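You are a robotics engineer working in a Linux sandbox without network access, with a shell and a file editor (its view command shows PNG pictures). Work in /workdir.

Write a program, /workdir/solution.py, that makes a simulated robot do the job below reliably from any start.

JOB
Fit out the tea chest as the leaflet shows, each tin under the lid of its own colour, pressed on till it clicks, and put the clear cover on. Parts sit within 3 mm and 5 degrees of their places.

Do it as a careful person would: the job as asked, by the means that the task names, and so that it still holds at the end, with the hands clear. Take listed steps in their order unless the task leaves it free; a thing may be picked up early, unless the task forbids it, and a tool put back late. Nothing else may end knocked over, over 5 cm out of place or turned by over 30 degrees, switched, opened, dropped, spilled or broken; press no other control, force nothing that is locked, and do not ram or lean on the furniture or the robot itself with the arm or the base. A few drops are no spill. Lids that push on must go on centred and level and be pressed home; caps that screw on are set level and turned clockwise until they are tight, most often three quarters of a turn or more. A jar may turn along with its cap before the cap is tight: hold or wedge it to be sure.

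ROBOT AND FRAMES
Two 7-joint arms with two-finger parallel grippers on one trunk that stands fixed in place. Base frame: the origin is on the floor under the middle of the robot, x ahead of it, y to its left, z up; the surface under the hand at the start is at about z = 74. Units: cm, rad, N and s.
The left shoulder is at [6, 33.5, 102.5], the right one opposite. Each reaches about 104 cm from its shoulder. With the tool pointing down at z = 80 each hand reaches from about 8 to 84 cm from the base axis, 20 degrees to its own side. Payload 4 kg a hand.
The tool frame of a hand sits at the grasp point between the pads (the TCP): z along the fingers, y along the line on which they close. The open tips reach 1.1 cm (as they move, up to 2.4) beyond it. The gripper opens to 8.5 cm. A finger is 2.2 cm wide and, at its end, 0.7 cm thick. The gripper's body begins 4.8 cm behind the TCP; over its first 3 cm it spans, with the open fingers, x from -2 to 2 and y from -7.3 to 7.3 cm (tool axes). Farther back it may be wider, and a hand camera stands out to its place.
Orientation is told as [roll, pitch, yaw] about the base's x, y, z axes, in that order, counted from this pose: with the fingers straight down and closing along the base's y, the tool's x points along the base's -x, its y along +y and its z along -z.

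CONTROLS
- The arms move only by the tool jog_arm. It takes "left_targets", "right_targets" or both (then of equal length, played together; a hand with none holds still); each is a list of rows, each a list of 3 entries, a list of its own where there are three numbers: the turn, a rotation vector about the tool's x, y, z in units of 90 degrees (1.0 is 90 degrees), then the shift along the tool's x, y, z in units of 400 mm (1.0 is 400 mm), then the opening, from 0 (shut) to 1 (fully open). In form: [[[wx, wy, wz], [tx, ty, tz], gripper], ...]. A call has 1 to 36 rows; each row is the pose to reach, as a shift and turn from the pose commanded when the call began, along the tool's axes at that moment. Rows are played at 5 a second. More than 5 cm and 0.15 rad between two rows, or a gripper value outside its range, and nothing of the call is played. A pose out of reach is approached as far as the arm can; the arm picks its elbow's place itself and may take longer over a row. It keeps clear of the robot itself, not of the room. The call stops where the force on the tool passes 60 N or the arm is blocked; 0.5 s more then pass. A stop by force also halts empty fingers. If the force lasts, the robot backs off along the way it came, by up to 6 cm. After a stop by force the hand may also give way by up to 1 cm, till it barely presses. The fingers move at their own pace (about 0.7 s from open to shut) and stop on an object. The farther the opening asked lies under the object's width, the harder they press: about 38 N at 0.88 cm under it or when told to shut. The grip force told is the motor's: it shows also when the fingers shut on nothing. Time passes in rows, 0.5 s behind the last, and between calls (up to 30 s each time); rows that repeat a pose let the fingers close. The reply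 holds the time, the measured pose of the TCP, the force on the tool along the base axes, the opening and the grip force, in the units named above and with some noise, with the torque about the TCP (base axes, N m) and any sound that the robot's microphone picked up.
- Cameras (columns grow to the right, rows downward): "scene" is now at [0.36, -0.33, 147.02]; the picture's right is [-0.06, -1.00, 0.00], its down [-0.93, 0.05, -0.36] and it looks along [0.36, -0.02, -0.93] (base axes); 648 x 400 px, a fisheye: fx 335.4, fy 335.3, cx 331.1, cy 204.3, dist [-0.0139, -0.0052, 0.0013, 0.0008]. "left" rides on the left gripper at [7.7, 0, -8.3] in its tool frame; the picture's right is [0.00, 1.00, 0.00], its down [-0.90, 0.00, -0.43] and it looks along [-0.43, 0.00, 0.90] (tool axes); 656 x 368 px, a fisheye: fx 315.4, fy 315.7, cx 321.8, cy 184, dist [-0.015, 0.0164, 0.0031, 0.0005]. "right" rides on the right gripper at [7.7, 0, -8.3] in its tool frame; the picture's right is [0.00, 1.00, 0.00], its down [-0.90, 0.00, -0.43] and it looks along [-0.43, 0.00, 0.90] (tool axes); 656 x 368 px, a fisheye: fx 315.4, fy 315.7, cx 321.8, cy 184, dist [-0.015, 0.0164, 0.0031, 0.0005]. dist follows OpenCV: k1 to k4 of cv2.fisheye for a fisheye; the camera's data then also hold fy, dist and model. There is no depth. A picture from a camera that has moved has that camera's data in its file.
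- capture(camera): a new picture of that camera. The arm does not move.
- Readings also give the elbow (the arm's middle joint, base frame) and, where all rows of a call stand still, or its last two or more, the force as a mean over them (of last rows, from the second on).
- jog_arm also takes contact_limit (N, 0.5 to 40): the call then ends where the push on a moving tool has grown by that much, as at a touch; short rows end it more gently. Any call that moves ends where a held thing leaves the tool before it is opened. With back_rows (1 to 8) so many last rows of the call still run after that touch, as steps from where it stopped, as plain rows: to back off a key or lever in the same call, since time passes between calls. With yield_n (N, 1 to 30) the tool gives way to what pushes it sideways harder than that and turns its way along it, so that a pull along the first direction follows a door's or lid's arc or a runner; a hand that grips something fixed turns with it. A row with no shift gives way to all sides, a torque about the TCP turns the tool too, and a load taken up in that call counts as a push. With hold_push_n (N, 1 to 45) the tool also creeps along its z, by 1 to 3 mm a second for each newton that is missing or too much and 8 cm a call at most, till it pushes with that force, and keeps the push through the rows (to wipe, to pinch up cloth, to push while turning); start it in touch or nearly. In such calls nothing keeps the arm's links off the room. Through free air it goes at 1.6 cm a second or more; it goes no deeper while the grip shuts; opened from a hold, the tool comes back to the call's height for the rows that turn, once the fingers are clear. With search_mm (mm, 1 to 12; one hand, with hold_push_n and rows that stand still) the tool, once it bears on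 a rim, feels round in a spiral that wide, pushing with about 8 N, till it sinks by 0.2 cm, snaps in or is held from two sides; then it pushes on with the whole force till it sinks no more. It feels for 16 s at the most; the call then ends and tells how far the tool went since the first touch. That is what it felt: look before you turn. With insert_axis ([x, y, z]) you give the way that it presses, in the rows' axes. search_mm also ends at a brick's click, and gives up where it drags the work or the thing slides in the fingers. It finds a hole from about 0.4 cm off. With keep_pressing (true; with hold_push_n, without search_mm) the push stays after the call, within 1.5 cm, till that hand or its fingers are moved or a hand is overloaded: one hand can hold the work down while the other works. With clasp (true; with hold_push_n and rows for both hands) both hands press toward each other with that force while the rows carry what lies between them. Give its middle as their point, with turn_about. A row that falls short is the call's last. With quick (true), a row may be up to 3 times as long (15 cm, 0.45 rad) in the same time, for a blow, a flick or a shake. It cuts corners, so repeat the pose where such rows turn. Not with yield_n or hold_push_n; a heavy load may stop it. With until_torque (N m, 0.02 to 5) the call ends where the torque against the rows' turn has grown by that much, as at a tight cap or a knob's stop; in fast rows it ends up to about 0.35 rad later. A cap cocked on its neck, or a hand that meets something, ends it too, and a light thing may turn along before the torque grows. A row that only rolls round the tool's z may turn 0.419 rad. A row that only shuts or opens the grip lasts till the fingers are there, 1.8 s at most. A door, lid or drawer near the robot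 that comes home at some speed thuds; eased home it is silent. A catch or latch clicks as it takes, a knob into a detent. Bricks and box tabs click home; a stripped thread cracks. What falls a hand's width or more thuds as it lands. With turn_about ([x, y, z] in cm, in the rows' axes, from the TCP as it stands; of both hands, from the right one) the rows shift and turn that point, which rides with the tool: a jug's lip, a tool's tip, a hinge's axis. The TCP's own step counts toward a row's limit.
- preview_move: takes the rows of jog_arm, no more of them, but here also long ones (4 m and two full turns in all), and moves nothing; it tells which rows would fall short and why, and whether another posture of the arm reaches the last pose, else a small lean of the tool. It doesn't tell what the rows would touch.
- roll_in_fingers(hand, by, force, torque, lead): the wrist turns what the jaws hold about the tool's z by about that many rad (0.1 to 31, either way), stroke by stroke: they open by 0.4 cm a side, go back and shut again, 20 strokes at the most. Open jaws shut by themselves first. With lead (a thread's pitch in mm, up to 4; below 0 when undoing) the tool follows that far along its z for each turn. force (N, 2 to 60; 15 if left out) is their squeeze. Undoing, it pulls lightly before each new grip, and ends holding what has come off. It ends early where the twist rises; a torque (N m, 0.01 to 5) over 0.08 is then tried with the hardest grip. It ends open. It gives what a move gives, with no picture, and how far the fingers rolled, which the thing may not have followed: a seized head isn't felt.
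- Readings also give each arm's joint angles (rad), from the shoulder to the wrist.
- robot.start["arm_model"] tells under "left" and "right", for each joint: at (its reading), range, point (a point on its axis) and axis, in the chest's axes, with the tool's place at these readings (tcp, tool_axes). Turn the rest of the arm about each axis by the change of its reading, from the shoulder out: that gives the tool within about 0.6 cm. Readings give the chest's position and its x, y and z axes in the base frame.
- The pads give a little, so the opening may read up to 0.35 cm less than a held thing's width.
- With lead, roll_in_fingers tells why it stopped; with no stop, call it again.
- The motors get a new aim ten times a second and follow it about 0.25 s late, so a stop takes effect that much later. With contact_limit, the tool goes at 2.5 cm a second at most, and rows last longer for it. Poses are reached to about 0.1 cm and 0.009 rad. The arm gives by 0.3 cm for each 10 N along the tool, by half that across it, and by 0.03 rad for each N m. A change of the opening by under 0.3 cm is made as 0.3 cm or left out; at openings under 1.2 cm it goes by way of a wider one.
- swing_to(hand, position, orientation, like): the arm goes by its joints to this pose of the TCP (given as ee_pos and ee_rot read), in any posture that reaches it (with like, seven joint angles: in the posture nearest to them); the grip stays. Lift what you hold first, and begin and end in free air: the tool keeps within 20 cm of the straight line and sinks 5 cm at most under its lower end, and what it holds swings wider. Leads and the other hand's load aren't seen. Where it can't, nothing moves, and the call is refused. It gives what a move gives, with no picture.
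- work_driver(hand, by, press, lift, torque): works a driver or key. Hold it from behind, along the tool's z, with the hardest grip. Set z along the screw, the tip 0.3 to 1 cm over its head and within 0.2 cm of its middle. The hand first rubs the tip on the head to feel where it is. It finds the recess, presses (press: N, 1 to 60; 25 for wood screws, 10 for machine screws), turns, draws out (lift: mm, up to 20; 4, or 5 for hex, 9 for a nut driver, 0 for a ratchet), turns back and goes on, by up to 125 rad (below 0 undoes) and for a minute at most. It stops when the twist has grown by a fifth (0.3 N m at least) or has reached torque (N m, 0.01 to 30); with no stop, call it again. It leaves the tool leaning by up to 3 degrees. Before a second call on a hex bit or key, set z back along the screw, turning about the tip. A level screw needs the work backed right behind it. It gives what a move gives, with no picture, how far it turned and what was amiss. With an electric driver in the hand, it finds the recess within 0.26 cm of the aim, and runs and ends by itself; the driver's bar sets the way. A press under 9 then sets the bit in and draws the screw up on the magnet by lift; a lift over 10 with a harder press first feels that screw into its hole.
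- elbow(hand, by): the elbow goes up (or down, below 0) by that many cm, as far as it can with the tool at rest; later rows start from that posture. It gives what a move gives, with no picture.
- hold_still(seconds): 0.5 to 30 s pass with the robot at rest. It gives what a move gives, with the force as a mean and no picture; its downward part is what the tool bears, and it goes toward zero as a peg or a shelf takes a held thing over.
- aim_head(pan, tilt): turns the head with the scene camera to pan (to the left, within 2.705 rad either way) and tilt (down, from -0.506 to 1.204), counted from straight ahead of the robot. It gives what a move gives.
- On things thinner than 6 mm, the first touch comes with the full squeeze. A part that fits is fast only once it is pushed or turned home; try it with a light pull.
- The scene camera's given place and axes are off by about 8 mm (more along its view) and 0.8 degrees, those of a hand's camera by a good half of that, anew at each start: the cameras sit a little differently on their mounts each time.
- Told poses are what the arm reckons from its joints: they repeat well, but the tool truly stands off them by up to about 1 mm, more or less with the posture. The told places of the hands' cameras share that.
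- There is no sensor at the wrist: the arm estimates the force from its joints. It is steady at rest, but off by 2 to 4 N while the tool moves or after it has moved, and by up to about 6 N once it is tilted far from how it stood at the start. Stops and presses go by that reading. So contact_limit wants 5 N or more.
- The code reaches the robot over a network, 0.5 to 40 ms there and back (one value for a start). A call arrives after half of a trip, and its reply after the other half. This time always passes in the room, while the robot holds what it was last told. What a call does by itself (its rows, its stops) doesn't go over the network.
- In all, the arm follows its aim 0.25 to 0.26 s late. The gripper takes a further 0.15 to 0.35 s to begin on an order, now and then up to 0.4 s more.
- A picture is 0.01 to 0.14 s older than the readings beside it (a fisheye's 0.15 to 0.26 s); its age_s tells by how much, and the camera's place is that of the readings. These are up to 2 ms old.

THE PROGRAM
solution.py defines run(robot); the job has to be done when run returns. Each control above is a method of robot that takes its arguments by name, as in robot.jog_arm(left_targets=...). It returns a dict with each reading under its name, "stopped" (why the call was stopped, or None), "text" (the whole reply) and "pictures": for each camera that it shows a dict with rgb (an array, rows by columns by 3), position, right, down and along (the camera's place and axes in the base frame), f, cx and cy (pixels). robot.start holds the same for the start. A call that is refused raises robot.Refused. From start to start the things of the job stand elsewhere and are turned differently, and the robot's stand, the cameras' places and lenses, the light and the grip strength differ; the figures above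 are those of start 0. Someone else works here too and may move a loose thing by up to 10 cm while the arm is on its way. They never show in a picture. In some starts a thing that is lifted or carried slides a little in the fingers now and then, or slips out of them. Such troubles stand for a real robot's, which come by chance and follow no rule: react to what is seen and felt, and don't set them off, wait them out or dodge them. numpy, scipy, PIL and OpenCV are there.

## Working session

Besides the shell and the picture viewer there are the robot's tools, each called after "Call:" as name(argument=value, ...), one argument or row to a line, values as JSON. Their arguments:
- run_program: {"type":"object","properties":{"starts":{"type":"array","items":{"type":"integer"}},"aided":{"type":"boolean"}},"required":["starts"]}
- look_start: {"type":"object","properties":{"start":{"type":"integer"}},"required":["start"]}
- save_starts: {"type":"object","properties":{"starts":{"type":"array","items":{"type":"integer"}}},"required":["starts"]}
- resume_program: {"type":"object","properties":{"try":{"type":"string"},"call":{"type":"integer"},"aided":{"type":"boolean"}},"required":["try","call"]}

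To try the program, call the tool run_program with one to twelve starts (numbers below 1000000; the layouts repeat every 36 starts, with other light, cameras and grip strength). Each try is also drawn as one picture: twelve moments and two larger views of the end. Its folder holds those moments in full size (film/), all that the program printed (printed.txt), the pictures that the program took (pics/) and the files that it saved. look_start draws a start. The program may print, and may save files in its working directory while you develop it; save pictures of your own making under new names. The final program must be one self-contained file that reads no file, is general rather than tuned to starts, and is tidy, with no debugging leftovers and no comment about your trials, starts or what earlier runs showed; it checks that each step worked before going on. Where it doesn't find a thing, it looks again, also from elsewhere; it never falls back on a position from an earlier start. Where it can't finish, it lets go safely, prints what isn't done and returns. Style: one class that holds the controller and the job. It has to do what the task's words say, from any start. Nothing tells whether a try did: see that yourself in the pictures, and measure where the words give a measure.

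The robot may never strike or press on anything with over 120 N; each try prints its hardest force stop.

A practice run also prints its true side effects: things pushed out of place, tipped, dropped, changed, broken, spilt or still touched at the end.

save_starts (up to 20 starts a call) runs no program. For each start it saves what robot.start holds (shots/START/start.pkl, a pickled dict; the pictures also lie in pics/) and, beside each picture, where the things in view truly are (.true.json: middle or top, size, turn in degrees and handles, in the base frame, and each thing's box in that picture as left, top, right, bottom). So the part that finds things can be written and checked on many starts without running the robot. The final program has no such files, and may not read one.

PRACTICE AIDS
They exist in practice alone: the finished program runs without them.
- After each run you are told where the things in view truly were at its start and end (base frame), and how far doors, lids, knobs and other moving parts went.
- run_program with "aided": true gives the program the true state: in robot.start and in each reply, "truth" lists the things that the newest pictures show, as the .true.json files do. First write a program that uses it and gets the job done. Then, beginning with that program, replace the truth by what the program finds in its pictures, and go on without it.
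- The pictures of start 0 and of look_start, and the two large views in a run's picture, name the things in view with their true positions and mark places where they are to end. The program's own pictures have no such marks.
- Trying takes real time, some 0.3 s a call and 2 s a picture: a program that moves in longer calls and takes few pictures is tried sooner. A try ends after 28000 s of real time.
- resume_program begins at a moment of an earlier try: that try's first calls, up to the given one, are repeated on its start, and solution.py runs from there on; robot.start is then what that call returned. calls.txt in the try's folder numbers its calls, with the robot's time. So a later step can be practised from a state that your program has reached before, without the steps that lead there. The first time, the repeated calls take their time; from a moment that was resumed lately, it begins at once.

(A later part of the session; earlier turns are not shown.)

```bash
cd /workdir; sed -n 451,900p dev/job.py
```

```text
    @staticmethod
    def paints(thing):
        """The colours of a thing's first solid, and of its second one where they differ."""
        return {"tin": [[thing.colour], ["tea"]], "lid": [[thing.colour]],
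                "short": [["pale", "wood"]], "long": [["pale", "wood"]],
                "scoop": [["wood"], ["brass", "yellow"]],
                "leaflet": [[colour[0] for colour in COLOURS]]}.get(thing.kind, [["wood"]])

    def depths(self, view, scenery):
        """A picture of how far these solids are from the camera, up to FAR."""
        height, width = view.rgb.shape[:2]
        lens = view.lens
        pixels = np.dstack(np.meshgrid(range(0, width, 2), range(0, height, 2))).reshape(-1, 2) + 0.5
        flat = (pixels - (lens["cx"], lens["cy"])) / (lens["f"], lens["fy"])
        radius = norm(flat, axis=1, keepdims=True) + 1e-9
        angle = radius / np.polyval([*lens["dist"][::-1], 1], radius ** 2)
        ends = self.apply(view.pose, FAR * np.c_[flat / radius * np.sin(angle), np.cos(angle)])
        depths = FAR * self.sight(view.pose[:3, 3], ends, scenery).reshape(height // 2, -1)
        return cv2.resize(depths, (width, height), interpolation=cv2.INTER_NEAREST)

    def evidence(self, view, part):
        """How far each pixel speaks for each of the part's paints, and the depth of known things.

        A colour says nothing where a known thing has it too.
        """
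        shares = self.colour_shares(view)
        others = [(sum(self.paints(t), ["brass"] * (t.colour == "yellow")),
                   self.depths(view, [(t.pose, self.opaque(t))])) for t in self.known(part)]
        others.append((list(shares), self.depths(view, view.fingers)))
        nearest = np.min([depths for _, depths in others], 0)
        maps = []
        for names in self.paints(part):
            telling = 0
            for name in names:
                alike = np.any([depths < np.minimum(nearest + 0.1, FAR)
                                for paints, depths in others if name in paints], 0)
                telling += shares[name] * (1 - cv2.dilate(alike.astype(np.uint8), np.ones((7, 7))))
            maps.append(telling ** 2 - 0.4 * (1 - sum(shares[name] for name in names)))
        return np.dstack(maps), nearest

    def agreement(self, clues, skin, turns, places, blur):
        """For a skin at each of these turns and places: the area that fits the pictures, and all its area in them."""
        world = np.einsum("nij,pj->npi", turns, skin[:, :3]) + places[:, None]
        normals = np.einsum("nij,pj->npi", turns, skin[:, 3:6])
        fitting, whole = 0, 1e-6
        for view, maps, depths in clues:
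            rays = view.pose[:3, 3] - world
            distances = norm(rays, axis=-1)
            pixels = self.project(view, world)
            areas = skin[:, 6] * np.maximum((normals * rays).sum(-1) / distances, 0)
            at = tuple(np.clip(np.round(pixels[..., ::-1]), 0, np.array(depths.shape) - 1).astype(int).T)
            seen = self.inside(view, pixels, 2) & (distances < depths[at].T + 0.5)
            blurred = cv2.GaussianBlur(maps, (0, 0), blur * view.lens["f"] / np.median(distances))
            values = np.atleast_3d(blurred)[(*at, skin[:, 7:].astype(int))].T
            fitting, whole = fitting + (areas * seen * values).sum(1), whole + areas.sum(1)
        return fitting - whole * np.maximum(TABLE - world[..., 2].min(1), 0) / 2, whole

    def search_fallen(self, views, part, near=None, within=20.0):
        """The pose, in any attitude, at which the part's colours fit the pictures best, and how well."""
        solids, middle = self.opaque(part), self.middle(part)
        skin = self.skin(solids, 0.45)
        skin = skin[self.clearance(skin[:, :3] + 0.05 * skin[:, 3:6], [(np.eye(4), solids)]) > 0]
        if part.kind == "tin":
            skin = skin[(skin[:, 7] == 0) | (skin[:, 5] > 0)]
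        skin[:, :3] -= middle
        squares = np.abs(skin[:, :3]).max(0) ** 2
        levers = np.sqrt(squares.sum() - squares)
        clues = [(view, *self.evidence(view, part)) for view in views]

        spots = np.vstack([np.insert(self.spots(near, within, 1.0), 2, TABLE + z, axis=1)
                           for z in np.arange(0.5, middle[2] + 7)])
        specks = np.array([(0, 0, 0, *UP, 1, paint) for paint in range(len(self.paints(part)))])
        likely = self.agreement([(view, maps.clip(0), depths) for view, maps, depths in clues], specks,
                                np.tile(np.eye(3), (len(spots), 1, 1)), spots, 0.8)[0]
        spots = spots[np.argsort(-likely)[:300]]
        random = np.random.default_rng(self.searches)
        self.searches += 1
        turns = Rotation.random(6000, random_state=random)
        places, kin = spots[random.integers(len(spots), size=6000)], 1
        for size, keep in zip(np.geomspace(1.5, 0.08, 30), np.geomspace(80, 4, 30).astype(int)):
            some = random.permutation(skin)[:int(120 / min(size, 1))]
            fitting, whole = self.agreement(clues, some, turns.as_matrix(), places, max(0.4 * size, 0.12))
            scores = fitting - 0.2 * whole
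            best = scores.reshape(-1, kin).argmax(1) + np.arange(0, len(scores), kin)
            best, kin = best[np.argsort(-scores[best])[:keep]], 30
            nudges = random.normal(size=(keep * kin, 6)) * size * random.random((keep * kin, 1))
            nudges[::kin] = 0
            turns = turns[best.repeat(kin)] * Rotation.from_rotvec(nudges[:, 3:] / levers)
            places = places[best.repeat(kin)] + nudges[:, :3]
        pose = self.frame(*places[0])
        pose[:3, :3] = turns[0].as_matrix()
        return pose @ self.frame(*-middle), fitting[best[0]] / whole[best[0]]

    def lights(self, views, thing, points):
        """For each view the log of the red light at these points, and which of them it shows."""
        others = [(t.pose, self.opaque(t)) for t in self.known(thing)]
        for view in views:
            pixels = self.project(view, points)
            hidden = self.hidden(view.pose[:3, 3], points.reshape(-1, 3) + 0.2 * UP, others + view.fingers)
            yield (np.log(self.sample(view.rgb, pixels)[..., 0].clip(0) + 6),
                   self.inside(view, pixels, 3) & ~hidden.reshape(points.shape[:-1]))

    def gap_contrast(self, views, thing, pose):
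        """How much darker than their sides the thing's slots or notches are, at this pose."""
        gaps = np.array(GAPS[thing.kind])
        points = self.apply(pose, gaps[:, None, :3] + np.array([[-0.8], [0], [0.8]]) * gaps[:, None, 3:])
        return sum((np.minimum(light[:, 0], light[:, 2]) - light[:, 1])[seen.all(1)].sum()
                   for light, seen in self.lights(views, thing, points))

    def hollowness(self, views, part, pose):
        """Above 0 if the side of a lid or of the scoop's bowl that should be open shows an inner wall."""
        x, z, radius, way = (0, 0, 2.4, -1) if part.kind == "lid" else (3.55, 2.2, 0.7, 1)
        points = self.apply(pose, [[(x + r * np.cos(a), r * np.sin(a), z) for a in CIRCLE]
                                   for r in radius * np.array([0.4, 0.7, 0.85, 1])])
        total = 0.0
        for view, (light, seen) in zip(views, self.lights(views, part, points)):
            ray = view.pose[:3, 3] - points[0, 0]
            if way * ray @ pose[:3, 2] > 0.3 * norm(ray) and seen.mean() > 0.5:
                total += min(np.ptp(np.percentile(light[seen], (4, 60))), 0.4) - 0.15
        return total

    def settled(self, views, part, pose):
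        """A rough pose put the right way round, and flat on the table if it is nearly so."""
        middle = self.middle(part)
        if part.kind in ROUND or part is self.cover:
            x, y, z = pose[:3, 2 * (part.kind in ROUND)]
            pitch = np.arccos(np.clip(z, -1, 1)) - (part is self.cover) * PI / 2
            pose = self.frame(*self.apply(pose, middle), np.arctan2(y, x), pitch) @ self.frame(*-middle)
        if part.kind in HALF_LENGTH:
            ways = [self.turned(pose, middle, yaw, 0, roll) @ self.frame(x) for yaw in (0, PI)
                    for roll in (0, PI) for x in np.linspace(-0.6, 0.6, 7)]
            pose = max(ways, key=lambda p: self.gap_contrast(views, part, p))
        elif part.kind in ("lid", "scoop"):
            pose = max((pose, self.turned(pose, middle, 0, 0, PI)), key=lambda p: self.hollowness(views, part, p))
        level = self.frame(*self.apply(pose, middle))
        axis = pose[:3, np.abs(pose[2, :3]).argmax()]
        level[:3, :3] = Rotation.from_rotvec(np.cross(axis * np.sign(axis[2]), UP)).as_matrix() @ pose[:3, :3]
        level = level @ self.frame(*-middle)
        level = self.raised(level, TABLE - self.apply(level, self.skin(SOLIDS[part.kind], 0.7)[:, :3])[:, 2].min())
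        points = self.skin(self.opaque(part), 0.7)[:, :3]
        return level if norm(self.apply(level - pose, points), axis=1).max() < 0.55 else pose

    # ---------------------------------------------------------------- measuring things by edges

    @staticmethod
    def box_edges(eye, x, a, b, z, back, front, inward=False):
        """Points on the four level edges of a box at height z: place, tangent, outward, kind.

        An edge is of the kind `front` where the face under it shows, and else of the kind `back`.
        """
        rows = []
        for out, along, reach, half in (((1, 0, 0), (0, 1, 0), a, b), ((-1, 0, 0), (0, 1, 0), a, b),
                                        ((0, 1, 0), (1, 0, 0), b, a), ((0, -1, 0), (1, 0, 0), b, a)):
            out, along = np.array(out, float), np.array(along, float)
            end = max(half - 0.35, 0.3 * half)
            for s in np.linspace(-end, end, max(4, int(half * 4))):
                point = np.array([x, 0, z]) + out * reach + along * s
                normal = -out if inward else out
                facing = (eye - point) @ normal / norm(eye - point)
                kind = back if facing < 0.01 else front if facing > 0.12 or front != BRIGHTNESS else None
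                if kind is not None:
                    rows.append([*point, *along, *normal, kind])
        return rows

    @staticmethod
    def round_edges(eye, x, radius, z, back, front):
        """The same for a circle."""
        rows = []
        for angle in np.arange(48) * PI / 24:
            out = np.array([np.cos(angle), np.sin(angle), 0])
            point = np.array([x, 0, z]) + out * radius
            facing = (eye - point) @ out / norm(eye - point)
            kind = back if back == front or facing < 0.02 else front if facing > 0.12 else None
            if kind is not None:
                rows.append([*point, -out[1], out[0], 0, *out, kind])
        return rows

    def outline(self, kind, eye):
        """The edges of a thing that can be measured from this eye, in the thing's frame."""
        box, circle = self.box_edges, self.round_edges
        if kind == "chest":
            rows = (box(eye, 0, *BASE_HALF, 0, None, REDNESS)
                    + box(eye, 0, *BASE_HALF, LEDGE, REDNESS, BRIGHTNESS)
                    + box(eye, 0, *LIP_HALF, RIM, REDNESS, BRIGHTNESS)
                    + box(eye, 0, *INSIDE_HALF, RIM, ANY, BRIGHTNESS, True))
            rows = [r for r in rows if r[9] != REDNESS or r[2] == 0 or not self.hidden(
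                np.array(r[:3]) + 0.08 * np.array(r[6:9]), [2 * np.array(r[:3]) - eye],
                [(np.eye(4), [(0, 0, *BASE_HALF, 0, 0, LEDGE)])])[0]]
            for x, divider in zip(SLOTS, self.dividers):
                if divider.stage == "done" and self.dividers[-1].stage != "done":
                    rows += [r for r in box(eye, x, 0.25, 5.8, FLOOR + 3.4, BRIGHTNESS, BRIGHTNESS)
                             if r[4] and abs(r[1]) > 0.7]
        elif kind in HALF_LENGTH:
            half = HALF_LENGTH[kind]
            sides = box(eye, 0, half, 0.25, 3.4, BRIGHTNESS, BRIGHTNESS)
            ends = box(eye, 0, 0.99 * half, 0.25, 3.4, ANY, None) + box(eye, 0, half, 0.25, 0, None, HUE)
            rows = [r for r in sides if r[3] and abs(r[0]) > 0.7] + [r for r in ends if r[4]]
        elif kind == "tin":
            rows = circle(eye, 0, 2.29, 5.17, DARKNESS, DARKNESS)
        elif kind == "lid":
            rows = circle(eye, 0, 2.75, 1.3, ANY, BRIGHTNESS) + circle(eye, 0, 2.75, 0, None, ANY)
        elif kind == "scoop":
            rows = box(eye, -1.4, 3.6, 0.58, 1.55, ANY, None) + box(eye, -1.4, 3.6, 0.58, 0.05, None, ANY)
            rows = [r for r in rows if r[0] < 1.8] + circle(eye, 3.55, 1.26, 2.2, DARKNESS, DARKNESS)
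        else:
            rows = box(eye, 0, 2.97, 0.67, 5.95, REDNESS, None) + box(eye, 0, 2.97, 0.67, 4.55, None, REDNESS)
        return np.array(rows, float).reshape(-1, 10)

    def trace(self, view, edges, pose, camera, reach):
        """Where the picture shows each edge, up to `reach` pixels to the side of its model."""
        at = self.project(view, self.apply(pose, edges[:, :3]), camera)
        along = self.project(view, self.apply(pose, edges[:, :3] + 0.1 * edges[:, 3:6]), camera) - at
        outward = self.project(view, self.apply(pose, edges[:, :3] + 0.1 * edges[:, 6:9]), camera) - at
        along /= norm(along, axis=1, keepdims=True)
        across = along[:, ::-1] * (-1, 1)
        across *= np.sign((across * outward).sum(1, keepdims=True))
        steps = np.arange(-reach - 2, reach + 2.1, 0.5)
        strip = (at[:, None, None] + steps[:, None, None] * across[:, None, None]
                 + np.arange(-1.5, 2)[:, None] * along[:, None, None])
        profile = self.sample(view.rgb, strip).mean(2)
        profile /= profile.mean((1, 2), keepdims=True) + 10
        slope = gaussian_filter1d(profile, 1.4, axis=1, order=1)
        shade = profile[:, :len(steps) // 3].mean(1, keepdims=True)
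        shade /= norm(shade, axis=2, keepdims=True) + 1e-6
        signals = np.array([slope[..., 1] - slope[..., 0], -slope.mean(2), slope.mean(2),
                            norm(np.cross(slope, shade), axis=2), norm(slope, axis=2) / 1.5])
        rows = np.arange(len(edges))
        signal = signals[edges[:, 9].astype(int), rows]
        peak = (signal * (1 - 0.4 * (steps / reach) ** 2))[:, 4:-4].argmax(1) + 4
        around = peak[:, None] + (-1, 0, 1)
        peak = np.take_along_axis(around, np.take_along_axis(signal, around, 1).argmax(1)[:, None], 1)[:, 0]
        before, top, after = (signal[rows, peak + k] for k in (-1, 0, 1))
        offset = steps[peak] + 0.25 * (before - after) / np.minimum(before - 2 * top + after, -1e-9)
        found = (top > 0.01) & (top >= before) & (top >= after)
        return at + across * np.where(found, offset, 0)[:, None], across, found

    def fit(self, views, thing, pose, slack, reaches, pivot=None, mount_slack=0.0):
        """Move the thing's model onto its edges in the views.

        `slack` is how far the pose may be off along and about the x, y, z of `pivot`, a frame on
        the thing (shifts, then yaw, pitch, roll). With `mount_slack` the camera's seat is fitted too.
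        Gives the pose, the least share of confirmed edges in any view or direction, and the camera's shift.
        """
        pivot = np.eye(4) if pivot is None else pivot
        slack = np.r_[slack, mount_slack * np.array([1, 1, 1, 0.02, 0.02, 0.02])]
        free = np.flatnonzero(slack)
        x = np.zeros(len(free))
        others = [(t.pose, self.opaque(t)) for t in self.known(thing)]

        def unpack(values):
            change = np.zeros(12)
            change[free] = values * slack[free]
            return pose @ pivot @ self.frame(*change[:6]) @ inv(pivot), self.frame(*change[6:])

        def misses(values):
            moved, shift = unpack(values)
            return [((self.project(view, self.apply(moved, points), view.pose @ shift) - at) * across).sum(1)
                    for view, points, at, across, _ in traces]

        sights = []
        for view in views:
            eye = view.pose[:3, 3]
            edges = self.outline(thing.kind, self.apply(inv(pose), eye))
            points = self.apply(pose, edges[:, :3] + 0.05 * edges[:, 6:9] + 0.04 * UP)
            beside = self.apply(pose, edges[:, :3] + 0.25 * edges[:, 6:9] + 0.04 * UP)
            seen = self.inside(view, self.project(view, points), 6)
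            seen &= ~self.hidden(eye, points, others + view.fingers + [(pose, self.opaque(thing))])
            seen &= ~self.hidden(eye, beside, others + view.fingers)
            crosswise = np.abs(edges[:, 3]) < 0.7
            if thing is self.chest and (seen & crosswise).sum() < 10:
                seen &= ~crosswise
            if seen.sum() >= 8:
                sights.append((view, edges[seen]))
        if len(sights) <= len(views) / 2:
            return pose, 0.0, np.eye(4)
        for reach in reaches:
            moved, shift = unpack(x)
            traces = []
            for view, edges in sights:
                at, across, found = self.trace(view, edges, moved, view.pose @ shift, reach)
                traces.append((view, edges[found, :3], at[found], across[found], found))
            for _ in range(4):
                miss = np.concatenate(misses(x))
                slopes = np.column_stack([(np.concatenate(misses(x + 1e-3 * e)) - miss) / 1e-3
                                          for e in np.eye(len(x))])
                weight = 1 / (1 + (4 * miss / reach) ** 2)
                x -= np.linalg.solve(slopes.T @ (slopes * weight[:, None]) + np.eye(len(x)),
                                     slopes.T @ (weight * miss) + x)
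        for miss, (*_, found) in zip(misses(x), traces):
            found[found] = np.abs(miss) < 0.6 * reaches[-1]
        confirmed = np.concatenate([found for *_, found in traces])
        lengthwise = np.abs(np.concatenate([edges[:, 3] for _, edges in sights])) > 0.7
        shares = [found.mean() for *_, found in traces]
        shares += [confirmed[group].mean() for group in (lengthwise, ~lengthwise) if group.sum() > 3]
        moved, shift = unpack(x)
        return moved, min(shares), shift

    def fit_level(self, views, thing, pose, reaches=(9, 6, 4, 2.5, 2), rise=0.0):
        """Fit a thing that stands level, at a height that is known within `rise`."""
        slack = (1, 1, rise, 0 if thing.kind in ROUND else 0.1, 0, 0)
        pose = self.fit(views, thing, pose, slack, reaches[:-2])[0]
        return self.fit(views, thing, pose, slack, reaches[-2:])[:2]

    # ---------------------------------------------------------------- moving

    def tool(self, hand):
        roll, pitch, yaw = self.state[hand + "_ee_rot"]
        return self.frame(*self.state[hand + "_ee_pos"], yaw, pitch, roll) @ TOOL_DOWN

    @staticmethod
    def stance(pose):
        """A tool's x, y, z, its yaw, and its swing from straight down about the base's x and y."""
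        turn = Rotation.from_matrix((pose @ TOOL_DOWN)[:3, :3])
        yaw = 2 * np.arctan2(*turn.as_quat()[2:])
        return np.r_[pose[:3, 3], yaw, (turn * Rotation.from_rotvec(-yaw * UP)).as_rotvec()[:2]]

    def posed(self, stance):
        pose = self.frame(*stance[:4]) @ TOOL_DOWN
        pose[:3, :3] = Rotation.from_rotvec([*stance[4:], 0]).as_matrix() @ pose[:3, :3]
        return pose

    def yaw(self, pose):
        return self.stance(pose)[3]

    @staticmethod
    def to_wrist(hand, pose):
        """From the shoulder to the wrist, with the tool at this pose."""
        return pose[..., :3, 3] - WRIST_LENGTH * pose[..., :3, 2] - SHOULDER * (1, SIDE[hand], 1)

    @staticmethod
    def bearing(hand, point):
        """The direction in which a point lies from the shoulder."""
        return np.arctan2(point[1] - SHOULDER[1] * SIDE[hand], point[0] - SHOULDER[0])

    def forearm(self, hand, pose):
        """The direction of the forearm, with the tool at this pose and the elbow up."""
        arm = self.to_wrist(hand, pose)
        length = norm(arm)
        fold = np.arccos(np.clip((length ** 2 + FOREARM ** 2 - UPPER_ARM ** 2) / (2 * length * FOREARM), -1, 1))
        rise = np.arcsin(arm[2] / length) - fold
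        return np.r_[np.cos(rise) * arm[:2] / norm(arm[:2]), np.sin(rise)]

    def twist(self, hand, pose):
        """The tool's turn on the wrist; the last joint ends near 0 and near a full turn."""
        hinge = np.cross(self.forearm(hand, pose), pose[:3, 2])
        return np.arctan2(-hinge @ pose[:3, 0], hinge @ pose[:3, 1]) % (2 * PI)

    @staticmethod
    def nearest(height):
        """How near over the shoulder the wrist may come, before the arm folds up or the upper arm stands upright."""
        below_elbow = np.clip(UPPER_ARM * np.sin(STEEPEST) - height, 0, FOREARM)
        return max(np.sqrt(max(REACH_MIN ** 2 - height ** 2, 0)),
                   UPPER_ARM * np.cos(STEEPEST) + np.sqrt(FOREARM ** 2 - below_elbow ** 2))

    def strain(self, hand, pose):
        """0 for a pose that is easy to reach, and about 1 for each cm that it is out of reach."""
        arm = self.to_wrist(hand, pose)
        forearm = self.forearm(hand, pose)
        bend = np.arccos(forearm @ pose[:3, 2])
        level = np.cross(UP, forearm) / norm(forearm[:2])
        folded = np.cross(forearm, pose[:3, 2]) @ level + abs(pose[:3, 2] @ level)
        return (max(0, norm(arm) - REACH_MAX) + max(0, self.nearest(arm[2]) - norm(arm[:2]))
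                + 10 * (max(0, bend - 1.95) + max(0, 0.25 - min(bend, folded)))
                + 10 * max(0, abs(self.twist(hand, pose) - PI) - (PI - 0.4)))

    def jog(self, hand, poses, **options):
        """Play these poses; gives whether the hand got to the last one unhindered."""
        poses = list(poses)
        while poses:
            back, rows = inv(self.tool(hand)), []
            while poses and len(rows) < 36:
                step = back @ poses[0]
                turn = Rotation.from_matrix(step[:3, :3]).as_rotvec()
                if rows and norm(turn) > 2.9:
                    break
                rows.append([(turn / (PI / 2)).tolist(), (step[:3, 3] / 40).tolist(),
                             float(np.clip(self.opening[hand] / 8.5, 0, 1))])
                aim = poses.pop(0)
            self.state = self.robot.jog_arm(**{hand + "_targets": rows}, **options)
            self.clicked |= bool(re.search("^heard.*(snap|click)", self.state["text"], re.MULTILINE))
            miss = inv(aim) @ self.tool(hand)
            if self.state["stopped"] or norm(miss[:3, 3]) > 1.0 or np.trace(miss[:3, :3]) < 2.997:
                return False
        return True

    def line(self, start, end, step, turn=0.0):
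        """Poses at most `step` apart on the straight way between two, with a yaw of about `turn`."""
        a, b = self.stance(start), self.stance(end)
        b[3] += 2 * PI * np.round((a[3] + turn - b[3]) / (2 * PI))
        count = int(np.ceil(max(norm((b - a)[:3]) / step, (abs((b - a)[3]) + norm((b - a)[4:])) / 0.14, 1)))
        return [self.posed(a + (b - a) * k / count) for k in range(1, count + 1)]

    def move(self, hand, pose, step=2.0, rest=0, **options):
        return self.jog(hand, self.line(self.tool(hand), pose, step) + [pose] * rest, **options)

    def bulk(self, hand):
        """Outer points of the hand and of what it holds, in the tool's frame."""
        points, part = self.hand_points(self.opening[hand]), self.held[hand]
        if part:
            points = np.r_[points, self.apply(part.grip, self.skin(SOLIDS[part.kind], 1.5)[:, :3])]
        return points

    def leaflet_room(self, points):
        """How far the nearest of the points is from the leaflet or from the wall behind it."""
        wall = 17 - self.apply(inv(self.leaflet.pose), points)[..., 1]
        return np.minimum(self.clearance(points, [(self.leaflet.pose, SOLIDS["leaflet"])]), wall).min(-1)

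    def off_leaflet(self, pose, points):
        """The pose, drawn back as far as it takes to keep these points of the tool off the leaflet."""
        while self.leaflet.pose is not None and self.leaflet_room(self.apply(pose, points)) < 2.2:
            pose = self.frame(x=-1) @ pose
        return pose

    def within_reach(self, hand, pose):
        """The pose, shifted level to or from the shoulder as far as the arm's reach asks."""
        arm = self.to_wrist(hand, pose)
        flat = norm(arm[:2])
        least, most = self.nearest(arm[2]), np.sqrt(max((REACH_MAX + 0.8) ** 2 - arm[2] ** 2, 1))
        return self.frame(*(arm[:2] / flat * (np.clip(flat, least, most) - flat))) @ pose

    def travel(self, hand, goal, rest=3):
        """Go to a pose over the top of all things and round the leaflet, turning as the wrist allows."""
        def aloft(pose):
            lift = max(0, CLEAR - self.apply(pose, bulk)[:, 2].min())
            return self.within_reach(hand, self.raised(pose, lift))

        bulk, start = self.bulk(hand), self.tool(hand)
        up, over = aloft(start), aloft(goal)
        arms = [self.to_wrist(hand, p) for p in (up, over)]
        wanted = (self.twist(hand, over) - PI + SIDE[hand] * self.state[hand + "_joint angles"][6]
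                  + np.arctan2(arms[1][1], arms[1][0]) - np.arctan2(arms[0][1], arms[0][0]))
        way = self.line(up, over, 3.5, wanted)
        if len(way) > 1:
            way = [self.off_leaflet(aloft(pose), bulk) for pose in [up, *way]]
        poses = []
        for pose in [up, *way, over, goal]:
            last = poses[-1] if poses else start
            if np.abs(pose - last).max() > 1e-3:
                poses += self.line(last, pose, 2.0 if pose is up or pose is goal else 3.6)
        return self.jog(hand, poses + [goal] * rest)

    def set_opening(self, hand, width):
        self.opening[hand] = width
        self.jog(hand, [self.tool(hand)] * 2)

    def contorted(self, hand):
        """Whether the shoulder or the wrist has turned over, so that its joints will soon be at their ends."""
        joints = self.state[hand + "_joint angles"]
        return joints[1] < 0 or abs(joints[4]) > 1.7
```

```bash
cd /workdir; sed -n 901,1330p dev/job.py
```

```text
    def park(self, hand):
        """Take a hand to its own side, out of the other's way and the head's view, with the elbow up."""
        goal = self.frame(41, 51 * SIDE[hand], 97, PI) @ TOOL_DOWN
        arrived = norm(self.tool(hand)[:3, 3] - goal[:3, 3]) < 1 or self.travel(hand, goal)
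        if not arrived or self.contorted(hand):
            self.move(hand, self.within_reach(hand, self.raised(self.tool(hand), 6)))
            self.state = self.robot.swing_to(hand=hand, position=goal[:3, 3].tolist(),
                                             orientation=[0, 0, PI], like=ELBOW_UP)

    def take_over(self, hand):
        """Make a hand ready to work, with the other one out of its way."""
        self.park("left" if hand == "right" else "right")
        if self.contorted(hand):
            self.park(hand)

    def viewpoint(self, hand, target, yaw, distance, pitch=0.3):
        """A pose in reach from which the hand's camera looks at the target."""
        mount, bulk = self.mount[hand], self.bulk(hand)
        options = []
        for more in (0, 0.15, -0.15, -0.3, 0.3, -0.45):
            for roll in (0, 0.15, -0.15, 0.3, -0.3):
                pose = self.frame(yaw=yaw, pitch=pitch + more, roll=roll) @ TOOL_DOWN
                pose[:3, 3] = target - pose[:3, :3] @ (mount[:3, 3] + distance * mount[:3, 2])
                cramped = max(0, 2.5 - self.leaflet_room(self.apply(pose, bulk)))
                options.append((0.3 * (self.strain(hand, pose) + cramped) + abs(more) + 1.5 * abs(roll), pose))
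        return self.off_leaflet(self.within_reach(hand, min(options, key=lambda o: o[0])[1]), bulk)

    def look_at(self, hand, thing, distance, aside=0.0):
        """A picture of a thing from above, taken with the wrist turned about as it is."""
        self.opening[hand] = self.opening[hand] if self.held[hand] else 8.5
        yaw = self.yaw(self.tool(hand))
        top = self.apply(thing.pose, min(max(solid[6] for solid in SOLIDS[thing.kind]), 6) * UP)
        target = self.apply(self.frame(*top, yaw), (0, aside, 0))
        self.travel(hand, self.viewpoint(hand, target, yaw, distance))
        return self.past_load(self.look(hand))

    def survey(self, hand, point, distance, aside=0):
        """Pictures of a place from four sides; with `aside` it lies off the pictures' middle."""
        self.take_over(hand)
        self.opening[hand] = 8.5
        bearing = self.bearing(hand, point)
        views = []
        for twist in (0.8, 2.35, 3.9, 5.45)[::1 if self.twist(hand, self.tool(hand)) < PI else -1]:
            target = self.apply(self.frame(*point, bearing + twist), (0, aside * np.sin(2 * twist), 0))
            self.travel(hand, self.viewpoint(hand, target, bearing + twist, distance, 0))
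            views.append(self.look(hand))
        return views

    # ---------------------------------------------------------------- taking stock

    def head_views(self):
        """Pictures of the whole table, with the hands out of the way and the head turned anew for each."""
        for hand in SIDE:
            self.park(hand)
        for pan, tilt in ((0, 1.0), (0.3, 0.9), (-0.3, 0.9), (0, 1.2)):
            self.robot.aim_head(pan=pan, tilt=tilt)
            self.state = self.robot.hold_still(seconds=0.5)
            yield self.look("scene")

    def overview(self, things):
        """Find things with the head's camera, looking again in other ways for those it misses."""
        for view in self.head_views():
            missing = []
            for thing in things:
                pose, score = self.search(view, thing)
                if score > 0.55:
                    self.note(thing, pose)
                else:
                    missing.append(thing)
            things = missing
            if not things:
                break
        return things

    def note(self, thing, pose):
        """Record a thing's pose, with those of the parts that it carries."""
        if thing is self.chest and thing.pose is not None:
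            if pose[:3, 0] @ thing.pose[:3, 0] < 0:
                pose = pose @ self.frame(yaw=PI)
            for part in self.parts:
                if part.stage in ("placed", "done"):
                    part.pose = pose @ inv(thing.pose) @ part.pose
        if thing is self.rack:
            for divider, y in zip(self.dividers, RACK_ROWS):
                if divider.racked:
                    divider.pose = pose @ self.frame(0, y, RACK_FLOOR)
        thing.pose = pose

    def calibrate(self, hand):
        """Measure the chest, and how the camera sits on the hand, from four sides."""
        for _ in range(3):
            middle = self.apply(self.chest.pose, 3 * UP)
            views = self.survey(hand, middle, 23, 6)
            pose, score = self.search(views[-1], self.chest, middle)
            pose = self.fit_level(views[-1:], self.chest, pose, (12, 9, 6, 4, 3))[0]
            for reaches in ((16, 12, 8, 5), (4, 2.5, 2)):
                pose, share, shift = self.fit(views, self.chest, pose, (1, 1, 0, 0.1, 0, 0), reaches,
                                              mount_slack=0.5)
                for view in views:
                    view.pose = view.pose @ shift
            if share > 0.6:
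                self.mount[hand] = inv(views[0].tool) @ views[0].pose
                self.chest.pose = max((pose, pose @ self.frame(yaw=PI)),
                                      key=lambda p: self.gap_contrast(views, self.chest, p))
                return
            self.overview([self.chest])
        raise RuntimeError("the chest could not be measured")

    def locate(self, view, part):
        """Measure a part that stands about where it was last seen; gives whether it was found."""
        pose, score = part.pose, 1.0
        if part.racked:
            row = self.frame(0, RACK_ROWS[[d is part for d in self.dividers].index(True)], RACK_FLOOR)
            pose, score = self.search(view, self.rack, self.rack.pose[:3, 3])
            pose = pose @ row if score > 0.5 else part.pose
        elif part.kind not in HALF_LENGTH:
            pose, score = self.search(view, part, part.pose[:3, 3])
        if score < 0.5 and not part.racked:
            return False
        pose, share = self.fit_level([view], part, pose, (14, 9, 6, 4, 2.5, 2))
        if share > SEEN and part.racked:
            self.note(self.rack, pose @ inv(row))
        elif share > SEEN:
            part.pose = pose
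        return share > SEEN

    def locate_neighbours(self, view, part):
        for other in self.known(part):
            if other.kind in ROUND and other.stage == "ready" and norm((other.pose - part.pose)[:3, 3]) < 20:
                self.locate(view, other)

    def find(self, hand, thing):
        """Look for an upright thing from higher up; gives whether it was found."""
        view = self.look_at(hand, thing, 28, 9 * (thing.kind == "tin"))
        pose, score = self.search(view, thing, thing.pose[:3, 3], 16)
        if thing is self.chest:
            pose, score = max((self.fit_level([view], thing, guess, (12, 9, 6, 4, 3, 2))
                               for guess in (thing.pose, pose)), key=lambda fit: fit[1])
        if score > 0.6:
            self.note(thing, pose)
        return score > 0.6

    def find_anywhere(self, hand, thing):
        """Look for a thing with the hand's camera, and else with the head's; gives whether the hand's saw it."""
        close = self.find(hand, thing)
        if not close and self.overview([thing]):
            raise RuntimeError(f"the {thing.name} is not to be found")
        return close

    def find_fallen(self, part):
        """Find a part however it lies: round the place where it was lost, or else anywhere on the table."""
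        near = self.apply(part.pose, self.middle(part))
        for attempt in range(5):
            views = self.survey("left" if near[1] > 0 else "right", near, 24)
            self.locate_neighbours(views[attempt % 4], part)
            pose, quality = self.search_fallen(views, part, near)
            seen = quality > 0.3
            if not seen:
                pose, quality = self.search_fallen(list(self.head_views()), part)
            last, near = near, self.apply(pose, self.middle(part))
            part.pose = self.settled(views, part, pose) if seen else pose
            if seen and norm(near - last) < 9:
                return
        raise RuntimeError(f"the {part.name} is not to be found")

    # ---------------------------------------------------------------- planning a grasp

    def grasps(self, part):
        """Ways to hold a part: the tool's pose in the part's frame, and the width between the pads.

        A grasp that is not `direct` only serves to set the part down at a handier place.
        """
        kind = part.kind
        for x, z, yaw, awkward in GRASPS[kind]:
            width = 6.0 if abs(np.sin(yaw)) > 0.5 else WIDTH[kind]
            for lean in (0, 0.1, -0.1, 0.2, -0.2, 0.3, -0.3, 0.4, -0.4, 0.5, -0.5, 0.6, 0.7):
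                lift = 0 if kind in HALF_LENGTH else 1.1 * abs(np.sin(lean))
                pose = self.frame(x, 0, z + lift, yaw, lean) @ self.frame(z=self.tip(width)) @ TOOL_DOWN
                direct = abs(lean) < 0.55 and (kind != "scoop" or -0.55 < lean * np.cos(yaw) < 0.15)
                cost = (25 if kind in HALF_LENGTH else 4) * abs(lean) + 4 * (not direct) + awkward
                yield SimpleNamespace(pose=pose, width=width, upright=True, direct=direct, cost=cost)

    def homes(self, part):
        """The poses that a part may have in the chest, in the chest's frame."""
        if part.kind == "scoop":
            return [part.home @ self.frame(5, pitch=SCOOP_TILT) @ self.frame(-5)]
        turns = {"short": (0, PI), "cover": (0, PI), "long": (0,)}.get(part.kind, PI / 4 + np.arange(4) * PI / 2)
        return [part.home @ self.frame(yaw=turn) for turn in turns]

    def reach_cost(self, hand, pose, lift):
        return 5 * max(self.strain(hand, pose), self.strain(hand, self.raised(pose, lift)))

    def plan(self, part):
        """The best hand and grasp for taking the part from where it is to where it belongs."""
        turns = CIRCLE if part.kind in ROUND else [0]
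        tilts = {"short": 0.03, "long": 0.03, "scoop": 0.1}.get(part.kind, 0) * np.arange(-3, 4)
        tilts = np.unique(tilts)
        scenery = self.scenery(part)
        options = []
        for grasp in self.grasps(part):
            opening = grasp.width + GAP[part.kind]
            points = np.r_[self.hand_points(opening), self.hand_points(grasp.width)]
            tips = self.apply(grasp.pose, self.tip(grasp.width) * UP)
            picks = [part.pose @ self.frame(*tips + abs(tilt) * UP, turn, 0, tilt) @ self.frame(*-tips) @ grasp.pose
                     for turn in turns for tilt in tilts]
            room = self.clearance(np.array([self.apply(p, points) for p in picks]), scenery).min(1)
            extras = 6 * np.maximum(0, 1.2 - room) + 30 * np.abs(np.tile(tilts, len(turns)))
            for hand in SIDE:
                places = [self.chest.pose @ home @ grasp.pose for home in self.homes(part)]
                twists = np.array([self.twist(hand, p) for p in places])
                costs = [self.reach_cost(hand, p, 5) * grasp.direct for p in places] + 0.15 * np.abs(twists - PI)
                now = self.twist(hand, self.tool(hand))
                for pick, extra in zip(picks, extras):
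                    twist = self.twist(hand, pick)
                    total = (grasp.cost + extra + self.reach_cost(hand, pick, 4) + 0.1 * abs(twist - now)
                             + self.misses(part, pick)
                             + 0.01 * norm(self.to_wrist(hand, pick)) + min(costs + 0.15 * np.abs(twists - twist)))
                    options.append(SimpleNamespace(cost=total, hand=hand, pick=pick, grasp=grasp, opening=opening))
        return min(options, key=lambda option: option.cost)

    # ---------------------------------------------------------------- picking up

    def holds(self, hand):
        """Whether the fingers still have their part; one that is gone is taken to lie below them."""
        part = self.held[hand]
        if part and abs(self.state[hand + "_width"] - part.grasp.width + 0.03) > 0.38:
            x, y = (self.tool(hand) @ part.grip)[:2, 3]
            part.pose, part.stage, self.held[hand] = self.frame(x, y, TABLE), "astray", None
            home = self.chest.pose @ part.home
            if part is self.scoop and norm(home[:2, 3] - (x, y)) < 5:
                part.pose, part.stage = home, "placed"
            self.move(hand, self.within_reach(hand, self.raised(self.tool(hand), 4)))
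        return self.held[hand] is not None

    def lookout(self, hand, part, pick, higher):
        """A pose over this one from which the camera sees a divider from above, other parts from the side."""
        if part.kind in HALF_LENGTH:
            return self.viewpoint(hand, self.apply(part.pose, 3.4 * UP), self.yaw(pick), 21 + higher)
        away = self.frame(yaw=self.yaw(pick))[:3, 0]
        offset = (pick[:3, :3] @ CAMERA_PLACE) @ away
        pose = self.frame(*away * min(0, -7 - offset)) @ self.raised(pick, 6.5 + higher)
        return self.off_leaflet(self.within_reach(hand, pose), self.bulk(hand))

    def approach(self, part):
        """Bring a hand over the part and measure it; gives the plan to take it, or None."""
        plan = self.plan(part)
        for attempt in range(5):
            hand, expected = plan.hand, part.pose
            self.take_over(hand)
            self.opening[hand] = 8.5
            self.travel(hand, self.lookout(hand, part, plan.pick, 1.5 * attempt))
            view = self.look(hand)
            found = self.locate(view, part)
            if found:
                self.locate_neighbours(view, part)
            elif part.racked:
                self.find_anywhere(hand, self.rack)
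            elif part.kind in HALF_LENGTH or not self.find(hand, part):
                break
            plan = self.plan(part)
            if found and plan.hand == hand and norm((part.pose - expected)[:3, 3]) < 3.5:
                return plan
        part.stage, part.racked = "astray", False
        return None

    def grab(self, part, plan, start=None):
        """Come to a part from `start`, or from above, and shut the fingers; gives whether it is held."""
        hand, grasp = plan.hand, plan.grasp
        self.opening[hand] = plan.opening
        if start is None:
            top = part.pose[2, 3] + max(solid[6] for solid in SOLIDS[part.kind])
            start = self.raised(plan.pick, top + 1.2 - self.apply(plan.pick, self.bulk(hand))[:, 2].min())
        part.missed.append(plan.pick)
        if not self.travel(hand, start, rest=2):
            return False
        self.move(hand, plan.pick, step=0.5, contact_limit=10)
        if norm((self.tool(hand) - plan.pick)[:3, 3]) < 0.35:
            self.set_opening(hand, max(0, grasp.width - 1.0))
            width = self.state[hand + "_width"]
            if abs(width - grasp.width) < 0.4:
                part.grip = inv(grasp.pose)
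                part.grip[[0, 2], 3] = (inv(self.tool(hand)) @ part.pose)[[0, 2], 3]
                part.grasp, part.hand, part.pose = grasp, hand, None
                part.racked, part.doubt, part.missed = False, None, []
                self.held[hand] = part
                return True
            self.set_opening(hand, max(plan.opening, width + 0.6))
        self.move(hand, start)
        return False

    def pick(self, part, plan, start=None):
        """Take the part and lift it; gives whether it came along. If not, it is sought where it was."""
        before = part.pose, part.stage
        if self.grab(part, plan, start):
            self.move(plan.hand, self.within_reach(plan.hand, self.raised(self.tool(plan.hand), 2.0)), step=0.7)
        if not self.holds(plan.hand):
            part.pose, part.stage = before
        return self.held[plan.hand] is not None

    def release(self, hand, pose):
        """Let go of the part at this pose, and draw the fingers up and away."""
        part, self.held[hand] = self.held[hand], None
        part.pose = pose
        self.set_opening(hand, part.grasp.width + (0.4 if part.kind == "scoop" else 1.0))
        self.move(hand, self.within_reach(hand, self.raised(self.tool(hand), 3.5)), step=1.2)

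    def free_place(self, hand, part, attitude):
        """A pose on the bare table where the hand can set the part down in this attitude."""
        spots = np.array([(x, y, TABLE) for x in range(36, 70, 3) for y in range(-45, 46, 3)])
        points = self.apply(attitude, self.skin(SOLIDS[part.kind], 0.7)[:, :3])
        scenery, bulk = self.scenery(part), self.hand_points(part.grasp.width + 1)
        room = self.clearance(spots + 0.3 * UP, scenery) - norm(points[:, :2], axis=1).max()
        costs = np.maximum(0, 8 - room) + 0.05 * norm(spots - (52, 20 * SIDE[hand], TABLE), axis=1)
        now = self.twist(hand, self.tool(hand))
        options = []
        for k in np.argsort(costs)[:6]:
            for yaw in CIRCLE:
                pose = self.frame(*spots[k] - points[:, 2].min() * UP, yaw) @ attitude
                tool = pose @ inv(part.grip)
                cramped = max(0, 2 - self.clearance(self.apply(tool, bulk), scenery).min())
                twist = self.twist(hand, tool)
                options.append((costs[k] + 5 * cramped + self.reach_cost(hand, tool, 5)
                                + 0.15 * abs(twist - now) + 0.2 * abs(twist - PI), pose))
        return min(options, key=lambda option: option[0])[1]

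    def put_down(self, hand):
        """Set the held part down on the table, upright if the grip allows that."""
        part = self.held[hand]
        attitude = np.eye(4)
        if not part.grasp.upright:
            attitude[:3, :3] = (TOOL_DOWN @ part.grip)[:3, :3]
        pose = self.free_place(hand, part, attitude)
        goal = pose @ inv(part.grip)
        self.travel(hand, self.raised(goal, 4.5))
        if self.holds(hand):
            self.move(hand, self.raised(goal, -1.0), step=0.4, contact_limit=12)
        if self.holds(hand):
            self.release(hand, pose)

    # ---------------------------------------------------------------- setting a fallen part up again

    def pinches(self, part):
        """Ways to hold a part from any side, each with how much it is to be avoided."""
        x, _, half, thick, _, low, high = SOLIDS[part.kind][0]
        if part.kind in ROUND:
            heights, width = ((1.3, 2.6, 4.3), 5.05) if part.kind == "tin" else ((0.65,), 5.5)
            high = SOLIDS[part.kind][-1][6]
            groups = [([self.frame(z=z, yaw=yaw) for z in heights for yaw in CIRCLE], width, 0)]
            xs, short_of_axis = [0], 2.2
        else:
            xs, z, short_of_axis = x + np.linspace(-1, 1, 7) * (half - 1.2), (low + high) / 2, 0
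            heights = (z - 0.8, z + 0.8) if part.kind in HALF_LENGTH else (z,)
            groups = [([self.frame(x, 0, z, yaw) for x in xs for z in heights for yaw in (0, PI)], 2 * thick, 0)]
        if part is not self.cover:
            groups.append(([self.frame(x, 0, (low + high) / 2, roll=s * PI / 2) for x in xs for s in (-1, 1)],
                           high - low, short_of_axis))
        leans = [self.frame(pitch=lean) for lean in CIRCLE]
        for (lines, width, back), bite in itertools.product(groups, (0.15, 0.4, 0.8, 1.3)):
            hand = self.hand_points(width)
            reach = self.frame(z=self.tip(width) - bite + back) @ TOOL_DOWN
            for line, lean in itertools.product(lines, leans):
                pose = line @ lean @ reach
                upright = (abs(pose[2, 1]) < 0.1 and pose[2, 2] < -0.45
                           and self.apply(pose, hand)[:, 2].min() > 0.1)
                yield SimpleNamespace(pose=pose, width=width, upright=upright, direct=False,
                                      cost=2 * (1.3 - bite) + back / 2 + 0.1 * abs(line[0, 3]))

    def room(self, tools, points, scenery):
        """For each pose of a tool, how free these points of it are, there and on the way in."""
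        points = np.vstack([points - back * UP for back in (0, 2.5, 5)])
        world = np.einsum("nij,pj->npi", tools[:, :3, :3], points) + tools[:, None, :3, 3]
        return self.clearance(world, scenery).min(1), world[..., 2].min(1) - TABLE

    def surroundings(self, part):
        return [s for s in self.scenery(part) if self.clearance(part.pose[:3, 3], [s]) < 26]

    @staticmethod
    def misses(part, pick):
        """How often about this grasp has missed the part where it lies."""
        return sum(np.abs(pick - missed).max() < 0.8 for missed in part.missed)

    def plan_fetch(self, part):
        """The best hand and pinch for lifting a part as it lies, with the plan to hand it over if need be.

        Gives None if no pinch has room and is in reach.
        """
        scenery = self.surroundings(part)
        options = []
        for width, group in itertools.groupby(self.pinches(part), lambda grasp: grasp.width):
            ways = []
            for grasp, tilt in itertools.product(group, (0, 0.25, 0.5) if width < 1.5 else (0,)):
                pick = part.pose @ grasp.pose
                if pick[2, 2] < -0.45 and tilt < abs(pick[2, 1]) + 0.15:
                    pick = self.turned(pick, (self.tip(width) - 0.3) * UP, 0, 0, np.copysign(tilt, pick[2, 1]))
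                    ways.append((grasp, pick, grasp.cost + 4 * (not grasp.upright) + 6 * tilt))
            picks = np.array([way[1] for way in ways]).reshape(-1, 4, 4)
            shut, above = self.room(picks, self.hand_points(width), scenery)
            for gap in (1.2, 2.4):
                points = self.hand_points(width + gap)
                room = np.minimum(shut, self.room(picks, points, scenery)[0])
                own = self.room(picks, points, [(part.pose, SOLIDS[part.kind])])[0]
                extras = (4 * np.maximum(0, 0.8 - room) + 30 * np.maximum(0, 0.1 - np.minimum(room, own))
                          + 60 * np.maximum(0, 0.05 - above) + 3 * (1 + picks[:, 2, 2]) + 1.5 * (gap < 2))
                options += [SimpleNamespace(cost=cost + extra, hand=hand, pick=pick, grasp=grasp,
                                            opening=width + gap, passing=None)
                            for (grasp, pick, cost), extra in zip(ways, extras) for hand in SIDE
                            if cost + extra < HOPELESS and norm(self.to_wrist(hand, pick)) < REACH_MAX + 1]
        plans = sorted(options, key=lambda plan: plan.cost)[:800]
        for plan in plans:
            plan.cost += (self.reach_cost(plan.hand, plan.pick, 5) + 3 * self.misses(part, plan.pick)
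                          + 0.01 * norm(self.to_wrist(plan.hand, plan.pick)))
        tried = []
        for plan in sorted((plan for plan in plans if plan.cost < HOPELESS), key=lambda plan: plan.cost):
            if plan.grasp.upright:
                tried.append(plan)
                break
            if len(tried) < 6 and all(np.abs(plan.pick - other.pick).max() > 0.9 for other in tried):
                plan.passing = self.plan_passing(plan.hand, part, plan.grasp)
                plan.cost += plan.passing.cost
                tried.append(plan)
        return min(tried, key=lambda plan: plan.cost, default=None)

    def sweeps(self, points, scenery):
        """For a part with these points: level shifts toward free room in easy reach, each with its cost."""
        lengths = np.arange(0, 9.1, 0.5)
        for angle in CIRCLE:
            way = np.array([np.cos(angle), np.sin(angle), 0])
            track = points + lengths[:, None, None] * way
            room = self.clearance(track, scenery)
```

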